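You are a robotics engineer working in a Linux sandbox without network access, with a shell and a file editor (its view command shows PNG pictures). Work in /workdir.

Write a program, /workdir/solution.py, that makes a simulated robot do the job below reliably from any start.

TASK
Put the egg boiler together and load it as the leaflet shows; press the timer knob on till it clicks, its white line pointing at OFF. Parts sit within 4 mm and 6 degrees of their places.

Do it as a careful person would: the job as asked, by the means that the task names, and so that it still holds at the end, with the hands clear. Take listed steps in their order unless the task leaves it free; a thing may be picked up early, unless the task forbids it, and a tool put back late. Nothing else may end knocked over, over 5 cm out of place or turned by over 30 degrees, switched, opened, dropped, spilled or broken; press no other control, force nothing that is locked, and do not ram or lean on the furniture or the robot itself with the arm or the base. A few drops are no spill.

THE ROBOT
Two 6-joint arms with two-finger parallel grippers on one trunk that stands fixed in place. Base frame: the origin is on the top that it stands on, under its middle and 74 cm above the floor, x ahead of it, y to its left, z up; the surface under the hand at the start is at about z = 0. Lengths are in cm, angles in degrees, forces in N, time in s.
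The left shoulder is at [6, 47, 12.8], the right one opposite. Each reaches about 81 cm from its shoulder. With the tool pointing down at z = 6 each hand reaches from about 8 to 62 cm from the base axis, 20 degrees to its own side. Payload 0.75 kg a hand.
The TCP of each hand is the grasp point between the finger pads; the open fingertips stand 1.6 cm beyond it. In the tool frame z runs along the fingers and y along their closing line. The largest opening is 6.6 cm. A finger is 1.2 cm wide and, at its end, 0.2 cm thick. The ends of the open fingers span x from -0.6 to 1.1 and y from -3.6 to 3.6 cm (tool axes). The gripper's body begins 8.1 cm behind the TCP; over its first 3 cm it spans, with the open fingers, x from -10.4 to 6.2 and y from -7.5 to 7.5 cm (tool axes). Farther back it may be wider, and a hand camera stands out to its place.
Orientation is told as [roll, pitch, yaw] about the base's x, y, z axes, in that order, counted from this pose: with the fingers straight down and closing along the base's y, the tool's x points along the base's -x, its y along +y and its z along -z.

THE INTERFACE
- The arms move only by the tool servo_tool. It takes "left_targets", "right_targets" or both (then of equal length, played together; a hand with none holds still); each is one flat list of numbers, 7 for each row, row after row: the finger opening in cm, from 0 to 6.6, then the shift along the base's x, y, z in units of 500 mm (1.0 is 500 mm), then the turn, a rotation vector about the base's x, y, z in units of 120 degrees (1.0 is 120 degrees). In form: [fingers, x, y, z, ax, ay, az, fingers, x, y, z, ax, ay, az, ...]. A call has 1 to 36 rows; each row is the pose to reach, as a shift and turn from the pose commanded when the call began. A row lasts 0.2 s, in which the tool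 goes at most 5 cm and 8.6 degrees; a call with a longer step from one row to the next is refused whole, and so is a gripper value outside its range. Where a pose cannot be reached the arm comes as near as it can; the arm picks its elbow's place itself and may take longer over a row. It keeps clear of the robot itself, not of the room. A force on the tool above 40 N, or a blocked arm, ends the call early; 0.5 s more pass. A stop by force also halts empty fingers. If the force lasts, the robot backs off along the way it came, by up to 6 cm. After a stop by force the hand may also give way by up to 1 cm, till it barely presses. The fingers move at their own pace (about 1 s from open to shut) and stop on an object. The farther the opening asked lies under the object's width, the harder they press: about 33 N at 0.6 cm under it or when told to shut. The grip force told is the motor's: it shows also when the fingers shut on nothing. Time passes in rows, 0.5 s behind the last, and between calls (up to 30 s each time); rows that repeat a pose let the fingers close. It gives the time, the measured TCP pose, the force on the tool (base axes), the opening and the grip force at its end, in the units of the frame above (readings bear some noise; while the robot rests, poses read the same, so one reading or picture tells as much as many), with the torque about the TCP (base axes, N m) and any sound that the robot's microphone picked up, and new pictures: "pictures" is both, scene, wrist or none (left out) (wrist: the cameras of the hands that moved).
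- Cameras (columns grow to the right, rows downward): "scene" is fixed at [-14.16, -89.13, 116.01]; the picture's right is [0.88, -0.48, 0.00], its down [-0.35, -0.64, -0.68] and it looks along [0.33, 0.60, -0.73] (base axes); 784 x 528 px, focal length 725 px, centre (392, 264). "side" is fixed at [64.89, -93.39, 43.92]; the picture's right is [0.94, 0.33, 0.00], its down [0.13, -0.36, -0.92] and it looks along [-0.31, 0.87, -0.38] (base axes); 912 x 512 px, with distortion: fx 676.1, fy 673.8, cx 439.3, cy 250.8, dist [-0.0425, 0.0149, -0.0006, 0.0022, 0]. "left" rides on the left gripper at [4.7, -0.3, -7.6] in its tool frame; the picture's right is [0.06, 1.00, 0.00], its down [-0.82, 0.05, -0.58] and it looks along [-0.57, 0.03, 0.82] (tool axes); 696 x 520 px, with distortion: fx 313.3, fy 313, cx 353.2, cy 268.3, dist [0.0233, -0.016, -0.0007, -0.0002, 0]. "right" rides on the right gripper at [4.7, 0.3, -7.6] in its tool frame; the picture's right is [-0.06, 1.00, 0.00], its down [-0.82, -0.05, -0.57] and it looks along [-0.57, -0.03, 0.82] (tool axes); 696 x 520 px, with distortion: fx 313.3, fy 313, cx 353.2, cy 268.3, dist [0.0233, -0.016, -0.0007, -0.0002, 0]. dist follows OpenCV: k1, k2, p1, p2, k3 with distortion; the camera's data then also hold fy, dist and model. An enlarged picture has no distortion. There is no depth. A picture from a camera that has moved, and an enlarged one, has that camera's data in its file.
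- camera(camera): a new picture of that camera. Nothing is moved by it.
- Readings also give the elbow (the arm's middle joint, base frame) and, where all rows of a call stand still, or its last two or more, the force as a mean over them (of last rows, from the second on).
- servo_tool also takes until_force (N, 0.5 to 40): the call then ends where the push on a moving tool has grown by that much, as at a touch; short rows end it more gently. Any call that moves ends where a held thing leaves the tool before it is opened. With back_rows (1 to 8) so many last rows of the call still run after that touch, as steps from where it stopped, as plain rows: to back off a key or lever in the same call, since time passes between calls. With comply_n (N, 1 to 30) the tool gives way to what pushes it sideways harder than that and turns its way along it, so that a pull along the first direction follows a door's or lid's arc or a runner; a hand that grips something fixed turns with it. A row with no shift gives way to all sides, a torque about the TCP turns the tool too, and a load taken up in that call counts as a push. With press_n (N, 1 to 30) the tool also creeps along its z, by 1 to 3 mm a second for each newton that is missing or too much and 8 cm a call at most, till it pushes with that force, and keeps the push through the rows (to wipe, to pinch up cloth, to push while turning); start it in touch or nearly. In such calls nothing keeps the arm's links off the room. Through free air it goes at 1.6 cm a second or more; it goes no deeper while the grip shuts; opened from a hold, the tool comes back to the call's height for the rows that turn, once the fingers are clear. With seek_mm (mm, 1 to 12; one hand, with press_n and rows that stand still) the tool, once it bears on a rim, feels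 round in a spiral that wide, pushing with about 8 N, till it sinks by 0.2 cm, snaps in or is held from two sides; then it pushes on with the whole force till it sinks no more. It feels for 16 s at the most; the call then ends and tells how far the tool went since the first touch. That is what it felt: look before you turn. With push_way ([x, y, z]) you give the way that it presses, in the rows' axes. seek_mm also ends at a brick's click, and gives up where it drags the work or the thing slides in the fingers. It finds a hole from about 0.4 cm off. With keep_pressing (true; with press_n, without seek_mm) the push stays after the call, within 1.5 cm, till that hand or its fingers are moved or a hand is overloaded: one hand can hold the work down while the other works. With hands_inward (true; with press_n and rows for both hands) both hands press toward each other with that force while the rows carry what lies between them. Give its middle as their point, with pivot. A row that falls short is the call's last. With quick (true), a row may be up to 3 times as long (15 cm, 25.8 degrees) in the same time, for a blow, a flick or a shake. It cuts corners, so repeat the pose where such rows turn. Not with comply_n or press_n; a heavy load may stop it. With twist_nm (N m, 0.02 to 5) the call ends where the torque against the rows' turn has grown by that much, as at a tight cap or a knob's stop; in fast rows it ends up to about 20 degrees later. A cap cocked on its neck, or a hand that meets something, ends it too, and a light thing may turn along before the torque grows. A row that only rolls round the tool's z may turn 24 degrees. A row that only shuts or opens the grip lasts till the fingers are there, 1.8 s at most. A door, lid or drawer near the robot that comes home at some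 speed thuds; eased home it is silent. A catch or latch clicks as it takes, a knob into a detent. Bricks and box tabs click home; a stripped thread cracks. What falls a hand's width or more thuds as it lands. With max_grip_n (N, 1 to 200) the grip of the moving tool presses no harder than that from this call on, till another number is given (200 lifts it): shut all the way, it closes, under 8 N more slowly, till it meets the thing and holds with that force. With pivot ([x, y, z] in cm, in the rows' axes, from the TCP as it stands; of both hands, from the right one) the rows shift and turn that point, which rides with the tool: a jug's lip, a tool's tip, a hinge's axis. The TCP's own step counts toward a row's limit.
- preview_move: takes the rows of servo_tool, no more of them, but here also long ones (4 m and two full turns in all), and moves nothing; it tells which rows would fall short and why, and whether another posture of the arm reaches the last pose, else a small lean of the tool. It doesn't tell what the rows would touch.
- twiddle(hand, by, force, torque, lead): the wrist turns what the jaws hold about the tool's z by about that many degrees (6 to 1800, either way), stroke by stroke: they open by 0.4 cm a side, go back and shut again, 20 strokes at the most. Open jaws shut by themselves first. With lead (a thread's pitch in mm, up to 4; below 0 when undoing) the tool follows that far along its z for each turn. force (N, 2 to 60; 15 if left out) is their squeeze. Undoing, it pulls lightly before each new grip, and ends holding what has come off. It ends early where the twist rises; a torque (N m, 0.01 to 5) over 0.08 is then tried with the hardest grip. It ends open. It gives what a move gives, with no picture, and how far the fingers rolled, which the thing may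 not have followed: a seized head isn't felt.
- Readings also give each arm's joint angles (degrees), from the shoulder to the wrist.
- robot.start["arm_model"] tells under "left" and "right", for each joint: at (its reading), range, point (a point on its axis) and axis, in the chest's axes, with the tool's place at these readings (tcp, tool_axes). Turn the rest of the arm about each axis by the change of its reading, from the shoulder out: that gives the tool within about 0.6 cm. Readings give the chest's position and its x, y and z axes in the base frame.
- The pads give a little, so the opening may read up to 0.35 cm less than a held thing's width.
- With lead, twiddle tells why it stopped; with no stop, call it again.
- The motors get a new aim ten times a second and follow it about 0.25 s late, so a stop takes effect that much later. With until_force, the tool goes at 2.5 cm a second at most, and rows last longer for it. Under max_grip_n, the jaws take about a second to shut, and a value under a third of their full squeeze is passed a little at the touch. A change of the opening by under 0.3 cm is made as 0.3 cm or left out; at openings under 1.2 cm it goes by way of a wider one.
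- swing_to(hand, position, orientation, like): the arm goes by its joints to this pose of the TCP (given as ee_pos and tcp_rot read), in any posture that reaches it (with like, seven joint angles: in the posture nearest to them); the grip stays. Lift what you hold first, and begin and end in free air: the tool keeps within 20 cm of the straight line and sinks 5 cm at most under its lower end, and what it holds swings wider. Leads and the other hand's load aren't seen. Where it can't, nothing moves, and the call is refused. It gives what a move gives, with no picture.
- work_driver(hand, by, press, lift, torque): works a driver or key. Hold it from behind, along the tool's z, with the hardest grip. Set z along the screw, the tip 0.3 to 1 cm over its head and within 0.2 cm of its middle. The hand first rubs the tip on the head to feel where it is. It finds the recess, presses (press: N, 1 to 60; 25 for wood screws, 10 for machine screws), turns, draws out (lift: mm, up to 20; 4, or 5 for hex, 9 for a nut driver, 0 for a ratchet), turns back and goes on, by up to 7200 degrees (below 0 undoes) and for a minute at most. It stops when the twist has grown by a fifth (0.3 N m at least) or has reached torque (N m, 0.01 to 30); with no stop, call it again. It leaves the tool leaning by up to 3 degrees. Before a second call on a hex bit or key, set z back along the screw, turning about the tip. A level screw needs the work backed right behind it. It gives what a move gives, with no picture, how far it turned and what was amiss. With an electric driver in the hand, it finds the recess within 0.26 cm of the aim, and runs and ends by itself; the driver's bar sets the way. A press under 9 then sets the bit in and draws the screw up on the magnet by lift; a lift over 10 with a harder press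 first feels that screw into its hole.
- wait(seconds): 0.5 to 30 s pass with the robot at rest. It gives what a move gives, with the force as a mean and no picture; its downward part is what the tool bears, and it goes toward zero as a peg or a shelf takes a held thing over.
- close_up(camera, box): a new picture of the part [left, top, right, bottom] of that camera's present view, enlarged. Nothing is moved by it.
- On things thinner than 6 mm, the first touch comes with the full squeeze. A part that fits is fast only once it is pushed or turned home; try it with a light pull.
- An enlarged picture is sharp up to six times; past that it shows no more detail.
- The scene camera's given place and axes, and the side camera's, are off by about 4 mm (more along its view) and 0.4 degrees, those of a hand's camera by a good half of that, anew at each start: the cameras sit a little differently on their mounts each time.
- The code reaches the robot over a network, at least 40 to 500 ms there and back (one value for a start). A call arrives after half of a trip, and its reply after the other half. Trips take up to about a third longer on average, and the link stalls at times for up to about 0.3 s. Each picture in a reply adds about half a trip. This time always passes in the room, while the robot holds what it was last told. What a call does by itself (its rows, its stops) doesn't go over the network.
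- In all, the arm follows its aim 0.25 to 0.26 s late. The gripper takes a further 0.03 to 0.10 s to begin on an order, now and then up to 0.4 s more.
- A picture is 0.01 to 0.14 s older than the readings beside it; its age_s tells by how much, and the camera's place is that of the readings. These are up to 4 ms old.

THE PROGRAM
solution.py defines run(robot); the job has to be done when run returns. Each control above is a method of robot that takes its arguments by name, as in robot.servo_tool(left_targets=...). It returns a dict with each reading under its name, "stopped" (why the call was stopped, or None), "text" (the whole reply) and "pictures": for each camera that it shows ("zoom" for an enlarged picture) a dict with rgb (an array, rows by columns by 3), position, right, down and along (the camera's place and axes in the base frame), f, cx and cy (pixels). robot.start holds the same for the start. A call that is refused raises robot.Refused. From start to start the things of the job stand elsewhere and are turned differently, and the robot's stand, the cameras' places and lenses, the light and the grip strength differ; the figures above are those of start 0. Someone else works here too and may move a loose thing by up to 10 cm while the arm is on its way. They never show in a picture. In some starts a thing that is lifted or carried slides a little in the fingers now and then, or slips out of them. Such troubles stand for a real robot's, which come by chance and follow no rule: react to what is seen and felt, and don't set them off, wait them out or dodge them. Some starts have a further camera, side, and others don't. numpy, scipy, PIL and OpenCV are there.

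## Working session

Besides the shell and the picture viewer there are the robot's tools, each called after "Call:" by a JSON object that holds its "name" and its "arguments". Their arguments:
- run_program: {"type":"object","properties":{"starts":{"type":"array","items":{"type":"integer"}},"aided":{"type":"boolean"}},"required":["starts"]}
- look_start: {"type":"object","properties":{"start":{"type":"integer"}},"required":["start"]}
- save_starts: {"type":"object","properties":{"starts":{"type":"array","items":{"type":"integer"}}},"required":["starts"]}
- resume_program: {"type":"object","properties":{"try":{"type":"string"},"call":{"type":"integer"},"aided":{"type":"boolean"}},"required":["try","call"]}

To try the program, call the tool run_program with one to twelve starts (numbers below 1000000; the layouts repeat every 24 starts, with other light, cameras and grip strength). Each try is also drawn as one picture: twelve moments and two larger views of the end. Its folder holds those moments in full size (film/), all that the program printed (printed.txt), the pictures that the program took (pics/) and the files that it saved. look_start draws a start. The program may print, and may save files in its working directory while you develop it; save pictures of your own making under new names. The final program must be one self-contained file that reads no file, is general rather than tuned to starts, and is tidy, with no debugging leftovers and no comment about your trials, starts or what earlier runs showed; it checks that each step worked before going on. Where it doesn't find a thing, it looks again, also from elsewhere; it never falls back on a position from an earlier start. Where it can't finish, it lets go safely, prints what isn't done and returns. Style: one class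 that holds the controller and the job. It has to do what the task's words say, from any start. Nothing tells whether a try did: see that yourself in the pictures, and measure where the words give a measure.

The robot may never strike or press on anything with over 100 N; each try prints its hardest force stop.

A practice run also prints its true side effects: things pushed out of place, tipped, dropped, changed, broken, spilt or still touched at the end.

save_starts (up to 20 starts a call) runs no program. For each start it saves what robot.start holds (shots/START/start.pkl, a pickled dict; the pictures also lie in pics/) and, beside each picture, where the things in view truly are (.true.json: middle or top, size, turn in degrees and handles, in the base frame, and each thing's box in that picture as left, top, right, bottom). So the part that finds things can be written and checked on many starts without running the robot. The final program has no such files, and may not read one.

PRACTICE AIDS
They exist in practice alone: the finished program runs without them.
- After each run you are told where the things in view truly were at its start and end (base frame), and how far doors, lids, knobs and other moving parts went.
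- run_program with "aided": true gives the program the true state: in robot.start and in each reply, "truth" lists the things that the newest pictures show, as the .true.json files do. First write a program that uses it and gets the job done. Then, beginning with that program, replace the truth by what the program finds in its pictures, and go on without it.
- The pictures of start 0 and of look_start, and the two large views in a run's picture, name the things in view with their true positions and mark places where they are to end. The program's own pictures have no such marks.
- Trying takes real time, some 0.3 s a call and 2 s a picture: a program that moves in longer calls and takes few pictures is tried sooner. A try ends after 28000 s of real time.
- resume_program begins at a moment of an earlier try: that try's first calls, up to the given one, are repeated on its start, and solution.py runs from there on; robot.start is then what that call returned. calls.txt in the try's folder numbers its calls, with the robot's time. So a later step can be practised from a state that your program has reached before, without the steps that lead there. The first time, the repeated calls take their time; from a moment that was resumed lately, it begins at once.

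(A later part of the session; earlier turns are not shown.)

```bash
cd /workdir; sed -n 1,400p core.py
```

```text
"""Assemble and load the egg boiler as its leaflet shows.

Every part has a model of its shape. Its outline is fitted to the cameras' pictures in one Kalman
filter that also learns the arms' joint offsets and the cameras' mounts. Grasps are chosen by reach
and clearance, and each part is looked at again once it has been let go.
Lengths are in cm and angles in radians unless they are written with DEG.
"""
from collections import namedtuple
from functools import lru_cache

import cv2
import numpy as np
from scipy.spatial import ConvexHull
from scipy.spatial.transform import Rotation

DEG = np.pi / 180
HANDS = ("left", "right")


# ---------------------------------------------------------------- rigid motions (4 x 4, stackable)

def rigid(shift=(0, 0, 0), turn=(0, 0, 0)):
    shift, turn = np.broadcast_arrays(np.asarray(shift, float), np.asarray(turn, float))
    T = np.zeros(shift.shape[:-1] + (4, 4))
    T[..., :3, :3] = Rotation.from_rotvec(turn.reshape(-1, 3).copy()).as_matrix().reshape(T[..., :3, :3].shape)
    T[..., :3, 3], T[..., 3, 3] = shift, 1
    return T


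def about(axis, angle):
    return rigid(turn=np.multiply.outer(angle, np.eye(3)[axis]))


def along(axis, length):
    return rigid(np.multiply.outer(length, np.eye(3)[axis]))


def turn_of(T):
    return Rotation.from_matrix(T[..., :3, :3].reshape(-1, 3, 3)).as_rotvec().reshape(T.shape[:-2] + (3,))


def moved(T, points):
    return points @ T[..., :3, :3].swapaxes(-1, -2) + T[..., None, :3, 3]


def lean_of(T):
    return np.arctan2(norm(T[..., :2, 2]), T[..., 2, 2])


def adjoint(T):
    """Turns a twist (turn, shift) in the frame T into one in T's parent."""
    R = T[:3, :3]
    return np.block([[R, 0 * R], [np.cross(T[:3, 3], R.T).T, R]])


def norm(vectors):
    return np.linalg.norm(vectors, axis=-1)


def unit(vectors):
    return vectors / (norm(vectors)[..., None] + 1e-12)


inv = np.linalg.inv


# ---------------------------------------------------------------- shapes

# Weights on log(r, g, b) that rise where a picture passes onto a thing of that colour.
COLOURS = {"red": (1, -1, 0), "yellow": (.5, .5, -1), "white": (-.2, -.2, 1), "black": (-.4, -.35, -.25),
           "steel": (-.1, -.5, 1), "haze": (0, 0, 1)}
CELL = 0.025


def band(r0, r1, z0, z1):
    return [(r0, z0), (r1, z0), (r1, z1), (r0, z1)]


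def solid(profile, colour=None, at=(0, 0), half=(0, 0), kind="opaque", lowest=-9, key=False):
    """An (r, z) profile swept round a point, or round a rectangle with the half sides `half`.

    It holds a distance table and samples of its edges with the normals of the faces that meet there.
    kind is opaque, clear, hole (cuts the solids before it) or mark (an outline without a body).
    Edges under `lowest` are left out. A key solid is one that shows how its part is turned.
    """
    profile, at, half = np.array(profile, float), np.array(at, float), np.array(half, float)
    count = 96 if profile[:, 0].max() > 3 else 48
    angle = np.arange(count + 1) * 2 * np.pi / count
    facet = np.c_[np.cos(angle), np.sin(angle)]
    out = unit(facet[1:] + facet[:-1])
    core = at + np.sign(out) * half
    rim, rim_out = core, out
    if half.any():
        for side in facet[:-1:count // 4].round():
            across = np.array([-side[1], side[0]])
            offsets = np.linspace(-1, 1, 30)[:, None] * across * half
            rim, rim_out = np.r_[rim, at + side * half + offsets], np.r_[rim_out, side + 0 * offsets]
    step = np.roll(profile, -1, 0) - profile
    normal = unit(np.c_[step[:, 1], -step[:, 0]])

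    def swept(rz, directions, origin=0):
        return np.c_[origin + rz[0] * directions, np.full(len(directions), rz[1])]

    edges = []
    for i, corner in enumerate(profile):
        if corner[0] > 0 and (kind != "hole" or corner[0] == profile[:, 0].min()):
            edges.append((swept(corner, rim_out, rim), swept(normal[i - 1], rim_out), swept(normal[i], rim_out)))
        if normal[i, 0] > 0.05 and kind != "hole":
            pieces = int(norm(step[i]) / 0.25) + 1
            edges += [(swept(corner + (k + 0.5) / pieces * step[i], out, core), swept(normal[i], facet[:-1]),
                       swept(normal[i], facet[1:])) for k in range(pieces)]
    edges = np.concatenate(edges, axis=1)
    low = np.array([-3, profile[:, 1].min() - 3])
    filled = np.zeros(((profile.max(0) + 3 - low) / CELL).astype(int)[::-1], np.uint8)
    for mirror in (1, -1):
        cv2.fillPoly(filled, [((profile * (mirror, 1) - low) / CELL).round().astype(np.int32)], 1)
    table = CELL * (cv2.distanceTransform(1 - filled, cv2.DIST_L2, 0) - cv2.distanceTransform(filled, cv2.DIST_L2, 0))
    return {"colour": colour, "kind": kind, "key": key, "at": at, "half": half, "low": low, "table": table,
            "bore": profile[:, 0].min(), "edges": edges[:, edges[0, :, 2] > lowest]}


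def distance(body, points):
    """From points to a solid, negative inside; a hole has its bore for an inside. True up to 3 cm."""
    r = norm(np.maximum(np.abs(points[..., :2] - body["at"]) - body["half"], 0))
    if body["kind"] == "hole":
        return r - body["bore"]
    rows, columns = body["table"].shape
    return body["table"][np.clip((points[..., 2] - body["low"][1]) / CELL + 0.5, 0, rows - 1).astype(int),
                         np.minimum((r - body["low"][0]) / CELL + 0.5, columns - 1).astype(int)]


def shape(solids, circles, turns=1, **more):
    """A part: its solids, the (radius, height, colour, sign) circles by which it is first spotted,
    and how many of its turns about z look alike (0: all of them)."""
    points = np.concatenate([s["edges"][0] for s in solids])
    hull = points[ConvexHull(points).vertices]
    hull = hull[np.unique((hull / 0.8).round(), axis=0, return_index=True)[1]]
    middle = (points.min(0) + points.max(0)) / 2
    return {"solids": solids, "circles": circles, "turns": turns, "hull": hull, "middle": middle,
            "radius": norm(points - middle).max(), **more}


def holes(places, bore, low, colour):
    return [solid(band(bore, bore + 1, low, .4), colour, place, kind="hole", key=True) for place in places]


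def post(top, colour=None):
    return solid([(0, .4), (.5, .4), (.5, top - 1.3), (.8, top - 1.3), (.8, top), (0, top)], colour)


EGG_HOLES = [(3.1, 3.1), (3.1, -3.1), (-3.1, -3.1), (-3.1, 3.1)]
CUP_HOLES = [(0, 4.1), (0, -4.1)]
EGG = [(2.15 * np.sin(a) * (1 + .11 * np.cos(a)), -2.85 * np.cos(a)) for a in np.linspace(0, np.pi, 33)]
# Directions spread evenly over the sphere, among which an egg's axis is sought.
AXES = np.array([(np.sqrt(1 - z * z) * np.cos(2.39996 * i), np.sqrt(1 - z * z) * np.sin(2.39996 * i), z)
                 for i, z in enumerate(np.linspace(-1, 1, 4000))])

# Origins lie under the middle of each part, an egg's at its middle. The base's x points at OFF.
SHAPES = {
    "base": shape([
        solid([(6.67, 6.2), (8.35, 6.2), (8.35, 7), (7.65, 7), (7.65, 7.8), (7.45, 7.8), (7.45, 7), (6.67, 7)], "black"),
        solid(band(4.78, 5.25, 4, 4.37), "black"),
        solid([(0, 0), (8.28, 0), (8.28, 6.1), (6.9, 6.1), (6.9, 3.95), (0, 3.95)]),
        solid(band(0, 1.8, 0, 3.1), "black", (9.5, 0), (2.15, 1.65), lowest=.2, key=True)],
        [(8.35, 6.6, "black", 1), (6.67, 6.4, "black", -1)]),
    "knob": shape([solid(band(0, 1.4, 0, 1.8), "red", lowest=.3),
                   solid(band(0, .02, 1.8, 1.82), "white", (.66, 0), (.68, .11), "mark", key=True)],
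                  [(1.4, 1.1, "red", 1)]),
    "dish": shape([solid(band(0, 4.6, 1.56, 1.6), "steel", kind="mark"),
                   solid([(0, 0), (4.6, 0), (4.6, 1.5), (4.5, 1.5), (4.5, .1), (0, .1)])], [(4.6, 1.6, "steel", 1)], 0),
    "egg rack": shape([solid(band(0, 7.2, 0, .4), "red"), *holes(EGG_HOLES, 1.74, 0, "red"), post(5.2, "red")],
                      [(7.2, .3, "red", 1)], 4),
    "egg": shape([solid(EGG, "white")], [(2.3, 2.4, "white", 1)], 0),
    "ring": shape([solid([(7.9, 0), (8.15, 0), (8.15, 6), (7.65, 6), (7.65, 6.8), (7.45, 6.8), (7.45, 6), (6.7, 6),
                          (6.7, 5.7), (7.9, 5.7)], "haze", kind="clear")],
                  [(6.7, 5.8, "haze", -1), (8.15, 5.8, "haze", 1)], 0),
    "cup rack": shape([solid(band(0, 7.2, .36, .4), "white", kind="mark"), solid(band(0, 7.2, 0, .38)),
                       *holes(CUP_HOLES, 2.34, .36, "white"), post(4.6)], [(7.2, .4, "white", 1)], 2),
    "cup": shape([solid(band(0, 2.8, 1.3, 2.8), "yellow"),
                  solid([(0, 0), (1.5, 0), (2.1, .6), (2.1, 1.3), (0, 1.3)], "yellow", lowest=9e-1)],
                 [(2.8, 2.1, "yellow", 1)], 0),
    "lid": shape([solid([(0, 0), (8.15, 0), (8.15, 2.6), (7, 4.6), (3.8, 6.1), (0, 6.12)], "haze", kind="clear"),
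                  solid([(0, 6.12), (.9, 6.12), (.9, 7.15), (1.5, 7.15), (1.5, 8.32), (0, 8.4)], "black")],
                 [(1.5, 7.7, "black", 1), (8.15, 1.5, "haze", 1)], 0),
}
PARTS = ["base", "knob", "dish", "egg rack", "egg 1", "egg 2", "egg 3", "egg 4", "ring", "cup rack",
         "cup 1", "cup 2", "lid"]
BOARD = 0.8
SWELL = 0.5


Setback = RuntimeError


def kind_of(name):
    return name.rstrip(" 1234")


def other_of(hand):
    return HANDS[hand == "left"]


# The gripper in its tool frame, as convex blocks; the fingers' y counts from their pads.
FINGER = [[(x, y, 1.6) for x in (-.08, .9) for y in (0, .17)]
          + [(-2, .5, -3), (2.4, .5, -3), (-1.9, 2.8, -3), (1.9, 2.8, -3)],
          [(x, y, z) for x, z in ((-2, -3), (2.3, -2.6), (3.1, -3.3), (3.1, -4.6), (-2.6, -4.3), (-2, -7.5), (2, -7.5))
           for y in (.5, 2.9)]]
BODY = [[(x, y, z) for x in xs for y in (-wide, wide) for z in zs] for xs, wide, zs in (
    ((-2.3, 2.3), 7.5, (-7.2, -10.2)), ((2.3, 6.2), 1.2, (-6.6, -8.9)), ((-10.8, -3), 2.8, (-9.2, -14)),
    ((-3.5, 3.2), 3.2, (-10, -22)))]


def gripper_blocks(opening):
    return [(np.array(block) + (0, opening / 2, 0)) * (1, side, 1) for block in FINGER for side in (1, -1)] + [
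        np.array(block, float) for block in BODY]


@lru_cache
def gripper_cloud(opening):
    """Points on the gripper's edges; the two fingertips come first."""
    lines = [np.linspace(block[a], block[b], int(norm(block[a] - block[b]) / (.5 if i < 2 else 1.3)) + 2)
             for i, block in enumerate(gripper_blocks(opening))
             for a, b in {tuple(sorted(face[[k, k - 1]])) for face in ConvexHull(block).simplices for k in range(3)}]
    return np.unique(np.concatenate(lines).round(1), axis=0)


# How each kind is gripped: at (r, z), with the fingertips `reach` beyond that; the width there, the
# openings to come and to go with, the squeeze (N), the most that the tool may lean (degrees), and
# the heights over its seat from which the part comes down and at which it enters.
Grip = namedtuple("Grip", "r z reach width come go force lean above enters")
GRIPS = {
    "knob": Grip(0, 1.2, .5, 2.8, 5, 4, 200, 45, 2, 1.1),
    "dish": Grip(4.55, 1.35, .35, .1, 2.5, .6, 200, 20, 5, .8),
    "egg rack": Grip(0, 4.55, .5, 1.6, 6.6, 4, 200, 45, 3, 1.2),
    "egg": Grip(0, -.3, .8, 4.3, 6.4, 5.4, 10, 70, 4, 1.2),
    "ring": Grip(7.42, 5.85, .8, 1.45, 4, 2.8, 200, 35, 7, 1.2),
    "cup rack": Grip(0, 3.95, .5, 1.6, 6.6, 4, 200, 50, 3, 1.2),
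    "cup": Grip(0, 2.15, .4, 5.6, 6.6, 6.6, 12, 45, 3.5, 1.6),
    "lid": Grip(0, 7.75, .5, 3, 6.6, 5, 200, 55, 6, 1.2),
}

# What each kind rests on in the end, and where.
SEATS = {"knob": ("base", [(10.95, 0, 3.2)]), "dish": ("base", [(0, 0, 4)]), "egg rack": ("base", [(0, 0, 7)]),
         "egg": ("egg rack", [(*hole, 2.32) for hole in EGG_HOLES]), "ring": ("base", [(0, 0, 7)]),
         "cup rack": ("ring", [(0, 0, 6)]), "cup": ("cup rack", [(*hole, -.9) for hole in CUP_HOLES]),
         "lid": ("ring", [(0, 0, 6)])}


class EggBoilerJob:
    """The controller of both arms and the job that they do."""

    def __init__(self, robot):
        self.robot = robot
        model = robot.start["arm_model"]
        self.shoulder = {h: np.add(model[h]["point"][1], robot.start["chest position"]) for h in HANDS}
        joints = np.array([model["left"]["point"][j] for j in (1, 3, 5)] + [model["left"]["tcp"]])
        self.links = norm(np.diff(joints, axis=0))
        self.limits = DEG * np.array([(-170, 170), (-90, 78), (10, 163), (-168, 168), (16, 121), (-168, 168)])
        self.play = {h: DEG * np.array([.2, .42, .45, .22, .2, .25]) for h in HANDS}
        self.slack = {h: np.zeros(6) for h in HANDS}
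        self.opening = {h: 6.6 for h in HANDS}
        self.done, self.gaps = [], {}
        self.reading = robot.start
        self.joints = {h: self.read_joints(h) for h in HANDS}
        self.lens = {name: robot.start["pictures"][name] for name in HANDS + ("scene",)}

        # The filter: six errors (turn, shift) for each frame, and for each arm's joint offsets.
        frames = list(HANDS) + [c + " camera" for c in self.lens] + PARTS
        self.slot = {n: slice(6 * i, 6 * i + 6) for i, n in enumerate(frames + [h + " joints" for h in HANDS])}
        self.cov = np.eye(6 * len(self.slot))
        self.offset = {h: np.zeros(6) for h in HANDS}
        self.parent, self.local, self.votes = {}, {}, {}
        for hand in HANDS:
            self.put(hand, rigid(), None, .2 * DEG, .1)
            self.cov[self.slot[hand + " joints"], self.slot[hand + " joints"]] = np.diag(
                (DEG * np.array([2, 1, 1.2, 3.5, 2, 3.5])) ** 2)
        for name, lens in self.lens.items():
            T = rigid(lens["position"])
            T[:3, :3] = np.transpose([lens["right"], lens["down"], lens["along"]])
            self.put(name + " camera", rigid(T[:3, 3], turn_of(T)), name if name in HANDS else None, .4 * DEG, .4)

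    # ------------------------------------------------------------ kinematics

    def chain(self, hand, q):
        """The frames of the six joints and of the tool, for angles (heading, upper arm's lean, elbow,
        forearm's roll, wrist's bend, tool's roll)."""
        upper, fore, tool = self.links
        frames = [rigid(self.shoulder[hand])]
        for i, (axis, length) in enumerate(((2, 0), (1, upper), (1, 0), (2, fore), (1, 0), (2, tool))):
            frames.append(frames[-1] @ about(axis, q[..., i]) @ along(2, length))
        return frames

    def angles(self, hand, T):
        """Joint angles for tool poses, elbow up and wrist bent forward."""
        upper, fore, tool = self.links
        wrist = T[..., :3, 3] - tool * T[..., :3, 2] - self.shoulder[hand]
        span = norm(wrist)
        heading = np.arctan2(wrist[..., 1], wrist[..., 0])
        elbow = np.arccos(np.clip((span ** 2 - upper ** 2 - fore ** 2) / (2 * upper * fore), -1, 1))
        lean = np.arccos(wrist[..., 2] / span) - np.arctan2(fore * np.sin(elbow), upper + fore * np.cos(elbow))
        R = inv(about(2, heading) @ about(1, lean + elbow)) @ T
        return np.stack([heading, lean, elbow, np.arctan2(R[..., 1, 2], R[..., 0, 2]),
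                         np.arccos(np.clip(R[..., 2, 2], -1, 1)), np.arctan2(R[..., 2, 1], -R[..., 2, 0])], -1)

    def read_joints(self, hand):
        turn = Rotation.from_euler("xyz", self.reading[hand + "_tcp_rot"], degrees=True).as_rotvec()
        return self.angles(hand, rigid(self.reading[hand + "_ee_pos"], turn) @ about(1, np.pi))

    def solve(self, hand, T):
        """The joint readings at which the tool truly stands at T."""
        return self.angles(hand, T @ inv(self.local[hand])) - self.offset[hand]

    def strain(self, hand, T):
        """How awkward poses are for the arm; infinite where it cannot take them."""
        q = self.solve(hand, T)
        room = np.minimum(q - self.limits[:, 0], self.limits[:, 1] - q)
        cost = (np.maximum(1 - room / (DEG * np.array([20, 10, 25, 20, 15, 20])), 0) ** 2).sum(-1)
        return np.where((room > 0).all(-1), cost + .05 * (q[..., [3, 5]] ** 2).sum(-1), np.inf)

    # ------------------------------------------------------------ the filter

    def pose(self, name):
        if name in HANDS:
            return self.chain(name, self.joints[name] + self.offset[name])[-1] @ self.local[name]
        return self.pose(self.parent[name]) @ self.local[name] if self.parent[name] else self.local[name]

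    def twists(self, name):
        """How each of the filter's errors moves that frame."""
        S = self.twists(self.parent[name]) if self.parent[name] else np.zeros((6, len(self.cov)))
        S[:, self.slot[name]] = adjoint(self.pose(name))
        if name in HANDS:
            frames = self.chain(name, self.joints[name] + self.offset[name])
            S[:, self.slot[name + " joints"]] = np.transpose(
                [adjoint(T)[:, axis] for T, axis in zip(frames, (2, 1, 1, 2, 1, 2))])
        return S

    def put(self, name, T, parent, turn, shift, pivot=(0, 0, 0)):
        """Set a frame anew, unsure by `turn` about `pivot` and by `shift`, in its own axes."""
        self.parent[name], self.local[name] = parent, inv(self.pose(parent)) @ T if parent else T
        self.cov[self.slot[name]] = self.cov[:, self.slot[name]] = 0
        self.loosen(name, turn, shift, pivot)

    def loosen(self, name, turn, shift, pivot=(0, 0, 0)):
        spread = adjoint(rigid(pivot)) * np.r_[np.broadcast_to(turn, 3), np.broadcast_to(shift, 3)]
        self.cov[self.slot[name], self.slot[name]] += spread @ spread.T

    def nudge(self, change):
        for name, T in self.local.items():
            self.local[name] = T @ rigid(change[self.slot[name]][3:], change[self.slot[name]][:3])
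        for hand in HANDS:
            self.offset[hand] = self.offset[hand] + change[self.slot[hand + " joints"]]

    def snapshot(self):
        return tuple(part.copy() for part in (self.parent, self.local, self.offset, self.votes, self.cov))

    def restore(self, state):
        self.parent, self.local, self.offset, self.votes, self.cov = (part.copy() for part in state)

    def known(self):
        return [name for name in PARTS if name in self.local]

    def forget(self, name):
        self.local.pop(name, None)
        self.votes.pop(name, None)

    def middle(self, name):
        return moved(self.pose(name), SHAPES[kind_of(name)]["middle"][None])[0]

    # ------------------------------------------------------------ seeing

    def project(self, view, points):
        """Pixels and depths of points in the base frame."""
        seen = moved(inv(self.pose(view["frame"])), points)
        depth = np.maximum(seen[..., 2], .1)
        return seen[..., :2] / depth[..., None] * view["f"] + (view["cx"] - .5, view["cy"] - .5), depth

    def picture(self, camera, points=None, margin=1.5):
        """A picture enlarged round these points, or of the whole view; None if they lie outside it."""
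        size = np.array(self.lens[camera]["rgb"].shape[1::-1])
        low, high = np.zeros(2), size
        if points is not None:
            pixels, depth = self.project({**self.lens[camera], "frame": camera + " camera"}, points)
            pad = margin * self.lens[camera]["f"] / depth.mean()
            low, high = np.maximum(pixels.min(0) - pad, 0), np.minimum(pixels.max(0) + pad, size)
            if (high - low < pad).any():
                return None
            half = size / 2 * max(((high - low) / size).max(), 1 / 5)
            centre = np.clip((low + high) / 2, half, size - half)
            low, high = centre - half, centre + half
        shot = self.robot.close_up(camera=camera, box=[int(round(c)) for c in (*low, *high)])["pictures"]["zoom"]
        return {"frame": camera + " camera", "f": shot["f"], "cx": shot["cx"], "cy": shot["cy"], "size": size,
                "image": cv2.GaussianBlur(shot["rgb"].astype(np.float32), (0, 0), 1)}

    @staticmethod
    def sample(image, pixels):
        pixels = pixels.astype(np.float32)
        return cv2.remap(image, pixels[..., 0], pixels[..., 1], cv2.INTER_LINEAR, borderMode=cv2.BORDER_REPLICATE)

    def in_view(self, view, points):
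        """Which points lie in the picture and behind neither gripper."""
```

```bash
cd /workdir; sed -n 400,780p core.py
```

```text
        """Which points lie in the picture and behind neither gripper."""
        pixels, depth = self.project(view, points)
        free = (pixels > 4).all(-1) & (pixels < view["size"] - 5).all(-1) & (depth > 1)
        for hand in HANDS:
            to_tool = inv(self.pose(hand))
            eye, ends = (to_tool @ self.pose(view["frame"]))[:3, 3], moved(to_tool, points[free])
            blocks = gripper_blocks(self.reading[hand + "_gripper_width"])
            hidden = np.zeros(len(ends), bool)
            for block in blocks[:4] if view["frame"].startswith(hand) else blocks:
                planes = ConvexHull(block).equations
                gap, rate = .15 - planes[:, 3] - planes[:, :3] @ eye, (ends - eye) @ planes[:, :3].T + 1e-9
                hidden |= (np.where(rate < 0, gap / rate, 0).max(1, initial=0)
                           < np.where(rate > 0, gap / rate, 1).min(1, initial=1))
            free[free] = ~hidden
        return free

    def outline(self, view, name, T, spacing=5, others=True):
        """The part's outline as it would show at T: its points, their normals, colour weights and key flags."""
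        eye = (inv(T) @ self.pose(view["frame"]))[:3, 3]
        found = []
        for body in SHAPES[kind_of(name)]["solids"]:
            if body["colour"]:
                points, one, two = body["edges"]
                a, b = ((eye - points) * one).sum(1), ((eye - points) * two).sum(1)
                keep = np.nonzero(a * b < 0)[0]
                cells = self.project(view, moved(T, points[keep]))[0] // spacing
                keep = keep[np.unique(cells @ (1e5, 1), return_index=True)[1]]
                normals = unit(np.abs(b[keep, None]) * one[keep] + np.abs(a[keep, None]) * two[keep])
                found.append(np.stack([points[keep], normals, 0 * normals + COLOURS[body["colour"]],
                                       0 * normals + body["key"]]))
        edge = np.concatenate(found, axis=1)
        edge = edge[:, self.in_view(view, moved(T, edge[0]))]
        # Drop what a solid hides, and what has a solid of a like colour for a background.
        start = moved(T, edge[0] + .1 * edge[1])
        ray = unit(self.pose(view["frame"])[:3, 3] - start)
        keep = np.ones(len(start), bool)
        for other in [name] + [n for n in self.known() if others and n != name]:
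            model, to_part = SHAPES[kind_of(other)], inv(T if other == name else self.pose(other))
            origin, way = moved(to_part, start), ray @ to_part[:3, :3].T
            nearest = ((model["middle"] - origin) * way).sum(1)
            near = np.nonzero(keep & (norm(origin + nearest[:, None] * way - model["middle"]) < model["radius"]))[0]
            steps = nearest[near, None] + np.arange(model["radius"], -model["radius"], -.03 * spacing)
            trace = origin[near, None] + steps[..., None] * way[near, None]
            hit = np.zeros(steps.shape, int)
            for body in model["solids"]:
                if body["kind"] != "mark" and (body["kind"] != "clear" or other == name):
                    alike = unit(edge[2, near, None]) @ unit(np.array(COLOURS.get(body["colour"], (0, 0, 0)))) > .9
                    hit = np.where(distance(body, trace) < 0, (1 + alike) * (body["kind"] != "hole"), hit)
            first = np.arange(len(near)), (hit > 0).argmax(1)
            keep[near] = (hit[first] == 0) | (hit[first] == 1) & (steps[first] < .3)
        return edge[:, keep]

    def trace(self, view, T, edge):
        """An outline in the picture: pixels, outward directions, and how a twist moves it outward."""
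        points, camera = moved(T, edge[0]), self.pose(view["frame"])
        pixels, depth = self.project(view, points)
        out = unit(edge[1] @ T[:3, :3].T @ camera[:3, :2])
        slope = np.c_[out * view["f"], -(out * (pixels - (view["cx"], view["cy"]))).sum(1)] / depth[:, None]
        slope = slope @ camera[:3, :3].T
        return pixels, out, np.c_[np.cross(points, slope), slope]

    def best_shift(self, view, pixels, out, colours, window):
        """The shift of an outline within the window that best parts its colours, and its score."""
        step = max(1.5, window / 12)
        grid = np.mgrid[-window:window + .1:step, -window:window + .1:step].reshape(2, -1, 1).transpose(1, 2, 0)
        inner, outer = (np.log(self.sample(view["image"], pixels + grid + side * (step + 1) * out) + 12)
                        for side in (-1, 1))
        score = np.clip(((inner - outer) * colours).sum(2), -.1, .25).mean(1) / .25
        best = (score - .03 * norm(grid[:, 0]) / window).argmax()
        return grid[best, 0], score[best]

    def edges(self, view, pixels, out, colours, reach):
        """The likeliest edge across each outline point, and its strength from 0 to 1."""
        steps = np.arange(-reach - 2, reach + 2.1, .5)
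        line = pixels[:, None] + steps[:, None] * out[:, None]
        rgb = sum(self.sample(view["image"], line + side * out[:, None, ::-1] * (1, -1)) for side in (-2, 0, 2)) / 3
        feature = (np.log(rgb + 12) * colours[:, None]).sum(2)
        drop, change, steps = (feature[:, :-4] - feature[:, 4:]) / 2, norm(rgb[:, :-4] - rgb[:, 4:]), steps[2:-2]
        before, here, after = change[:, :-2], change[:, 1:-1], change[:, 2:]
        drop = np.where((here > before) & (here >= after), np.maximum(drop[:, 1:-1] - .006, 0), 0)
        best = (drop / (drop + .08) * np.exp(-(steps[1:-1] / reach) ** 2)).argmax(1)
        at = np.arange(len(pixels)), best
        fine = np.clip((before[at] - after[at]) / np.minimum(before[at] - 2 * here[at] + after[at], -1e-6), -1, 1)
        return pixels + (steps[best + 1] + fine / 4)[:, None] * out, drop[at] / (drop[at] + .015)

    def fit(self, view, name, edge=None):
        """Update the filter from the part's outline. Gives the share of the outline that the picture
        bears out, or None if too little of the part is in view."""
        fixed, change = edge is not None, np.zeros(len(self.cov))
        edge = edge if fixed else self.outline(view, name, self.pose(name))
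        if edge.shape[1] < 12:
            return None
        prior = inv(self.cov)
        S = self.twists(name) - self.twists(view["frame"])
        pixels, out, slope = self.trace(view, self.pose(name), edge)
        doubt = np.sqrt(np.einsum("ij,jk,ik->i", slope, S @ self.cov @ S.T, slope)).max()
        scale = view["f"] / self.project(view, moved(self.pose(name), edge[0]))[1].mean()
        shift, _ = self.best_shift(view, pixels, out, edge[2], min(3 * doubt + 3, 3 * scale))
        noise, swell = np.hypot(.5, .02 * scale), 0
        for turn, reach in enumerate(np.geomspace(np.clip(doubt, 4, max(4, .8 * scale)), 2 + noise, 6)):
            if turn and not fixed:
                edge = self.outline(view, name, self.pose(name)) if turn in (2, 4) else edge
                if edge.shape[1] < 12:
                    return 0
            pixels, out, _ = self.trace(view, self.pose(name), edge)
            target, strength = self.edges(view, pixels + shift * (turn == 0), out, edge[2], reach)
            S = self.twists(name) - self.twists(view["frame"])
            miss = ((pixels + shift * (turn == 0) - target) * out).sum(1) - swell
            for _ in range(3):
                weight = strength / (1 + (miss / max(noise, reach / 3)) ** 2) ** 2 * min(1, 40 / len(miss)) / noise ** 2
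                pixels, _, slope = self.trace(view, self.pose(name), edge)
                miss = ((pixels - target) * out).sum(1)
                # Blur swells or shrinks a whole outline by part of a pixel; that is estimated along.
                share = weight / (weight.sum() + 1 / SWELL ** 2)
                weighed = (slope - share @ slope).T * weight
                information = prior + S.T @ (weighed @ slope) @ S
                step = np.linalg.solve(information, -prior @ change - S.T @ (weighed @ miss))
                self.nudge(step)
                change += step
                miss += slope @ (S @ step)
                swell = share @ miss
                miss -= swell
        self.cov = inv(information)
        self.cov = (self.cov + self.cov.T) / 2
        borne, key = strength / (1 + (miss / (2 * noise)) ** 4), edge[3, :, 0] > 0
        if name in self.votes:
            self.vote(view, name, target, out, weight)
        support = min(borne.mean(), borne[key].mean() + .15) if key.sum() > 8 else borne.mean()
        return support - max(change @ prior @ change - 25, 0) / 100

    def vote(self, view, name, pixels, out, weight):
        """Add up how badly each axis explains an egg's outline. One view leaves two axes open, which
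        mirror each other; the sum over several views tells them apart."""
        rays = (pixels - (view["cx"] - .5, view["cy"] - .5)) / view["f"]
        normals = unit(np.c_[out, -(out * rays).sum(1)]) @ self.pose(view["frame"])[:3, :3].T
        cosines = np.linspace(-1, 1, 101)
        extent = (np.c_[np.sqrt(1 - cosines ** 2), cosines] @ np.transpose(EGG)).max(1)
        gaps = np.interp(AXES @ normals.T, cosines, extent)
        gaps -= gaps @ (np.linalg.pinv(normals * np.sqrt(weight)[:, None]) * np.sqrt(weight)).T @ normals.T
        pixel = norm(self.middle(name) - self.pose(view["frame"])[:3, 3]) / view["f"]
        cost = np.log(1 + gaps ** 2 / (.02 ** 2 + pixel ** 2 / 4)) @ weight * 20 / (weight.sum() + 1e-9)
        self.votes[name] = self.votes[name] + cost

    def favoured(self, name):
        """Poses of an egg where it is, with its axes in the order of the votes."""
        x, y, z = AXES[np.argsort(self.votes[name])[:150]].T
        return rigid(self.pose(name)[:3, 3]) @ about(2, np.arctan2(y, x)) @ about(1, np.arccos(z))

    def point(self, name, T):
        self.put(name, T, self.parent[name], (.08, .08, .01), .7)

    def match(self, view, name):
        """Fit the part. An egg is then turned to the axis that its views favour, if that is another."""
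        support, votes = self.fit(view, name), self.votes.get(name)
        if support and name in self.votes and votes[AXES @ self.pose(name)[:3, 2] > .98].min() > votes.min() + 1:
            self.point(name, self.favoured(name)[0])
            support, self.votes[name] = self.fit(view, name), votes
        return support

    def unsettle(self, name, shift):
        """Allow for a part's having moved by about `shift`. What stands flat on the table stays flat."""
        model, free = SHAPES[kind_of(name)], kind_of(name) == "egg" or bool(self.parent[name])
        self.loosen(name, np.array([free, free, model["turns"] > 0]) * shift / model["radius"],
                    np.array([1, 1, free]) * shift, model["middle"])

    def track(self, view, name):
        """Fit a known part: True if it is there or close by, False if not, None if the view cannot tell."""
        before = self.snapshot()
        for shift in (0, .7):
            if shift and name in self.votes:
                self.point(name, self.likeliest(view, name, self.favoured(name)[:150:4], .6)[0])
            self.unsettle(name, shift)
            support = self.match(view, name)
            if support and support > self.enough(name) + .15 * shift:
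                return True
            self.restore(before)
            if support is None:
                return None
        return False

    @staticmethod
    def enough(name):
        return {"ring": .3, "lid": .3, "base": .4, "egg": .6}.get(kind_of(name), .5)

    def hull(self, *names):
        return np.concatenate([moved(self.pose(name), SHAPES[kind_of(name)]["hull"]) for name in names])

    def look(self, camera, *names):
        """Take a close picture of these parts and track them; tells of the last one."""
        view = self.picture(camera, self.hull(*names))
        return view and [self.track(view, name) for name in names][-1]

    def discover(self, view, name):
        """Search a whole picture for the part, and make sure of it in a close one."""
        before = self.snapshot()
        if not self.find(view, name):
            return False
        close, spot = self.picture(view["frame"].split()[0], self.hull(name)), self.pose(name)[:2, 3]
        self.restore(before)
        return self.find(close, name, [spot])

    def spots(self, view, name):
        """Places on the table at which the picture shows the part's circles, the best first."""
        cell = .25
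        ground = np.stack(np.meshgrid(np.arange(6, 68, cell), np.arange(-62, 62, cell), indexing="ij"), -1)
        score, circles = 0, SHAPES[kind_of(name)]["circles"]
        for radius, height, colour, sign in circles:
            points = np.dstack([ground, np.full(ground.shape[:2], height + BOARD)])
            feature = np.log(self.sample(view["image"], self.project(view, points)[0]) + 12) @ COLOURS[colour]
            slope = np.array(np.gradient(cv2.GaussianBlur(feature, (0, 0), 1.2)))
            free = cv2.resize(self.in_view(view, points[::4, ::4].reshape(-1, 3)).astype(float).reshape(
                points[::4, ::4].shape[:2]), feature.shape[::-1]) > .9
            slope *= free / (np.hypot(*slope) + .02)
            cells = int(radius / cell) + 5
            offsets = np.mgrid[-cells:cells + 1, -cells:cells + 1] * cell
            span = np.hypot(*offsets) + 1e-9
            ring = np.exp(-((span - radius) / .35) ** 2)
            kernels = -sign * offsets / span * ring / ring.sum() / len(circles)
            score = score + sum(cv2.filter2D(s, -1, k, borderType=cv2.BORDER_CONSTANT) for s, k in zip(slope, kernels))
        peaks = (score == cv2.dilate(score, np.ones((11, 11)))) & (score > .15)
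        return ground[peaks][np.argsort(-score[peaks])]

    def lies(self, name):
        """The ways in which a loose part may rest, as poses over a point of the table."""
        if kind_of(name) == "egg":
            lying = along(2, 2.3) @ about(2, np.arange(0, 360, 20) * DEG) @ about(1, 90 * DEG)
            return np.concatenate([along(2, [3, 4.2]), lying])
        turns = SHAPES[kind_of(name)]["turns"]
        yaws = np.arange(0, 360 / turns, 30 / turns) if turns else np.zeros(1)
        return along(2, 0 if name == "base" else .7) @ about(2, yaws * DEG)

    def put_loose(self, name, T):
        """Enter a part that rests at about T."""
        if kind_of(name) == "egg":
            self.put(name, T, None, (.2, .2, .01), 1)
            self.votes[name] = 3. * (np.abs(AXES[:, 2] - .65) < .3) + 5 * (AXES[:, 2] < -.35)
        else:
            tilt, height = {"base": (.1, .03), "ring": (4, .4), "lid": (4, .4)}.get(name, (.5, .4))
            self.put(name, T, None, (tilt * DEG, tilt * DEG, .15 if SHAPES[kind_of(name)]["turns"] else .01),
                     (2, 2, height))

    def likeliest(self, view, name, poses, slip):
        """These poses of the part, ordered by how well the picture shows it within `slip` cm of them."""
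        scores = np.full(len(poses), -1.)
        for i, T in enumerate(poses):
            edge = self.outline(view, name, T, 8, others=False)
            if edge.shape[1] > 8:
                scale = view["f"] / self.project(view, T[None, :3, 3])[1][0]
                pixels, out, _ = self.trace(view, T, edge)
                scores[i] = self.best_shift(view, pixels, out, edge[2], max(slip * scale, 1.5))[1]
        return poses[np.argsort(-scores)]

    def find(self, view, name, spots=None):
        """Search a picture for a part whose place is not known, at the given spots or all over it."""
        self.forget(name)
        before, best = self.snapshot(), (self.enough(name) + .05, None)
        turns, closely = SHAPES[kind_of(name)]["turns"], spots is not None
        if not closely:
            taken = [n for n in self.known() if self.parent[n] not in HANDS]
            spots = [spot for spot in self.spots(view, name)
                     if all(norm(spot - self.middle(n)[:2]) > .55 * SHAPES[kind_of(n)]["radius"] + 1 for n in taken)][:4]
        for spot in spots:
            for T in self.likeliest(view, name, rigid((*spot, 0)) @ self.lies(name), .6)[:1 if turns else 2]:
                self.put_loose(name, T)
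                support = self.match(view, name)
                if turns and closely and support:
                    T = self.likeliest(view, name, self.pose(name) @ about(2, np.arange(0, 360 / turns, 3) * DEG), .1)[0]
                    self.restore(before)
                    self.put_loose(name, T)
                    support = self.fit(view, name)
                if support and support > best[0] and self.shown(view, name) > .7:
                    best = support, self.snapshot()
                self.restore(before)
        if best[1]:
            self.restore(best[1])
        return bool(best[1])

    def shown(self, view, name):
        """The share of the part, or of its key solids if that is less, that lies in the picture's free area."""
        keys = [body["edges"][0] for body in SHAPES[kind_of(name)]["solids"] if body["key"]]
        groups = [self.hull(name)] + [moved(self.pose(name), np.concatenate(keys)[::5]) for _ in keys[:1]]
        return min(self.in_view(view, points).mean() for points in groups)

    def find_fingers(self, hand):
        """Learn from the open fingertips how the camera sits on its hand."""
        eye, pieces = self.local[hand + " camera"][:3, 3], []
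        for side in (1, -1):
            corners = np.array([(1.15, .74, .6), (.9, .17, 1.6), (.9, 0, 1.6), (-.08, 0, 1.6), (-.5, .115, .6)])
            corners = (corners + (0, self.reading[hand + "_gripper_width"] / 2, 0)) * (1, side, 1)
            for a, b in zip(corners[[0, 2, 3]], corners[[1, 3, 4]]):
                points = a + np.linspace(.15, .85, 10)[:, None] * (b - a)
                normals = unit(np.cross(b - a, points - eye))
                normals *= np.sign(normals @ (a - corners.mean(0)))[:, None]
                pieces.append([points, normals, 0 * points + COLOURS["black"], 0 * points])
        edge = np.concatenate(pieces, axis=1)
        view, before = self.picture(hand, moved(self.pose(hand), edge[0]), .8), self.snapshot()
        if self.fit(view, hand, edge) < .6:
            self.restore(before)
            return False
        return True

    # ------------------------------------------------------------ moving

    def note(self, reply):
        """Take in a reply's readings. What the arm's model misses fades as the arm moves on."""
        self.reading = reply
        for hand in HANDS:
            q = self.read_joints(hand)
            travel = norm(q - self.joints[hand])
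            self.joints[hand] = q
            if travel > .3 * DEG:
                kept = .9 * np.exp(-travel / (60 * DEG))
                self.local[hand] = rigid(kept * self.local[hand][:3, 3], kept * turn_of(self.local[hand]))
                self.cov[self.slot[hand]] *= kept
                self.cov[:, self.slot[hand]] *= kept
                self.loosen(hand, .2 * DEG * np.sqrt(1 - kept ** 2), .1 * np.sqrt(1 - kept ** 2))

    def follow(self, hand, path, rest=1, **options):
        """Drive through joint readings, one a row. Each joint's aim leads it by its play, which makes
        up for friction. Tells whether the arm got through without being stopped."""
        last, slack, aims = self.joints[hand], self.slack[hand], []
        origin = last + slack
        for q in path:
            going = np.abs(q - last) > .04 * DEG
            slack, last = np.where(going, np.sign(q - last) * self.play[hand], slack), np.where(going, q, last)
            aims.append(last + slack)
        poses = self.chain(hand, np.array([origin] + aims + aims[-1:] * rest))[-1]
        while len(poses) > 1:
            turns = turn_of(poses[1:37] @ inv(poses[0]))
            count = int(np.cumprod(norm(turns) < 150 * DEG).sum())
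            rows = np.c_[np.full(count, self.opening[hand]), (poses[1:count + 1, :3, 3] - poses[0, :3, 3]) / 50,
                         turns[:count] / (120 * DEG)]
            self.note(self.robot.servo_tool(**{hand + "_targets": rows.ravel().tolist()}, **options))
            poses = poses[count:]
            if self.reading["stopped"] or norm((self.chain(hand, self.joints[hand])[-1] - poses[0])[:3, 3]) > 4:
                self.slack[hand] = np.zeros(6)
                return False
        self.slack[hand] = np.clip(aims[-1] - self.joints[hand], -self.play[hand], self.play[hand])
        return True

    def paced(self, hand, waypoints, pace):
        """Rows along a line of joint waypoints, at most `pace` cm apart and eased at both ends."""
        line = np.concatenate([np.linspace(a, b, 12, endpoint=False) for a, b in zip(waypoints, waypoints[1:])]
                              + [waypoints[-1:]])
        poses = self.chain(hand, line)[-1]
        length = np.r_[0, np.cumsum(np.maximum.reduce([
            norm(np.diff(poses[:, :3, 3], axis=0)) / pace, norm(turn_of(poses[1:] @ inv(poses[:-1]))) / (7 * DEG),
            np.abs(np.diff(line, axis=0)).max(1) / (9 * DEG)]) + 1e-9)]
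        count = int(length[-1]) + (3 if length[-1] > 1 else 1)
        speed = np.minimum(1, np.minimum(np.arange(1, count + 1), np.arange(count, 0, -1)) / 3 + .1)
        marks = np.cumsum(speed) / speed.sum() * length[-1]
        return np.transpose([np.interp(marks, length, column) for column in line.T])

    def straight(self, hand, start, end):
        """Joint waypoints along a straight line of the tool."""
        share = np.linspace(0, 1, 7)[:, None]
        poses = rigid(turn=share * turn_of(end @ inv(start))) @ start
        poses[:, :3, 3] = start[:3, 3] + share * (end - start)[:3, 3]
        return self.solve(hand, poses)

    def viewpoint(self, hand, target, span, slant=0., swing=0.):
        """The tool pose that shows the target from `span` away in the part of the picture that the
        fingers leave free, as near as may be to this slant from upright and swing from the arm's heading."""
        heading = np.arctan2(*(target - self.shoulder[hand])[1::-1])
        slants, swings = (a.ravel() for a in np.meshgrid(np.arange(0, 76, 5) * DEG, np.arange(-90, 91, 15) * DEG))
        poses = (rigid(target) @ about(2, heading + swings) @ about(1, np.pi - slants) @ along(2, -span)
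                 @ about(1, 15 * DEG) @ rigid(-self.local[hand + " camera"][:3, 3]))
        cost = self.strain(hand, poses) + 3 * np.abs(slants - slant) + np.abs(swings - swing)
        return poses[cost.argmin()]

    def clearance(self, points, ignore=()):
        """The distance from points to the nearest thing that stands on the table, up to 3 cm."""
        x, y, z = np.moveaxis(points, -1, 0)
        gap = np.minimum(3, np.maximum(.8 * (55.5 + .72 * z - x), np.abs(y) - 30))  # the leaflet's room
        gap = np.minimum(gap, np.hypot(x, y) - 7)  # the trunk
        for shoulder in self.shoulder.values():
            span = norm(points[..., :2] - shoulder[:2])
            gap = np.minimum(gap, np.minimum(span - 4.5, np.maximum(span - 6.6, z - 8.2)))
        for name in self.known():
            model = SHAPES[kind_of(name)]
            if name not in ignore and self.parent[name] not in HANDS:
```

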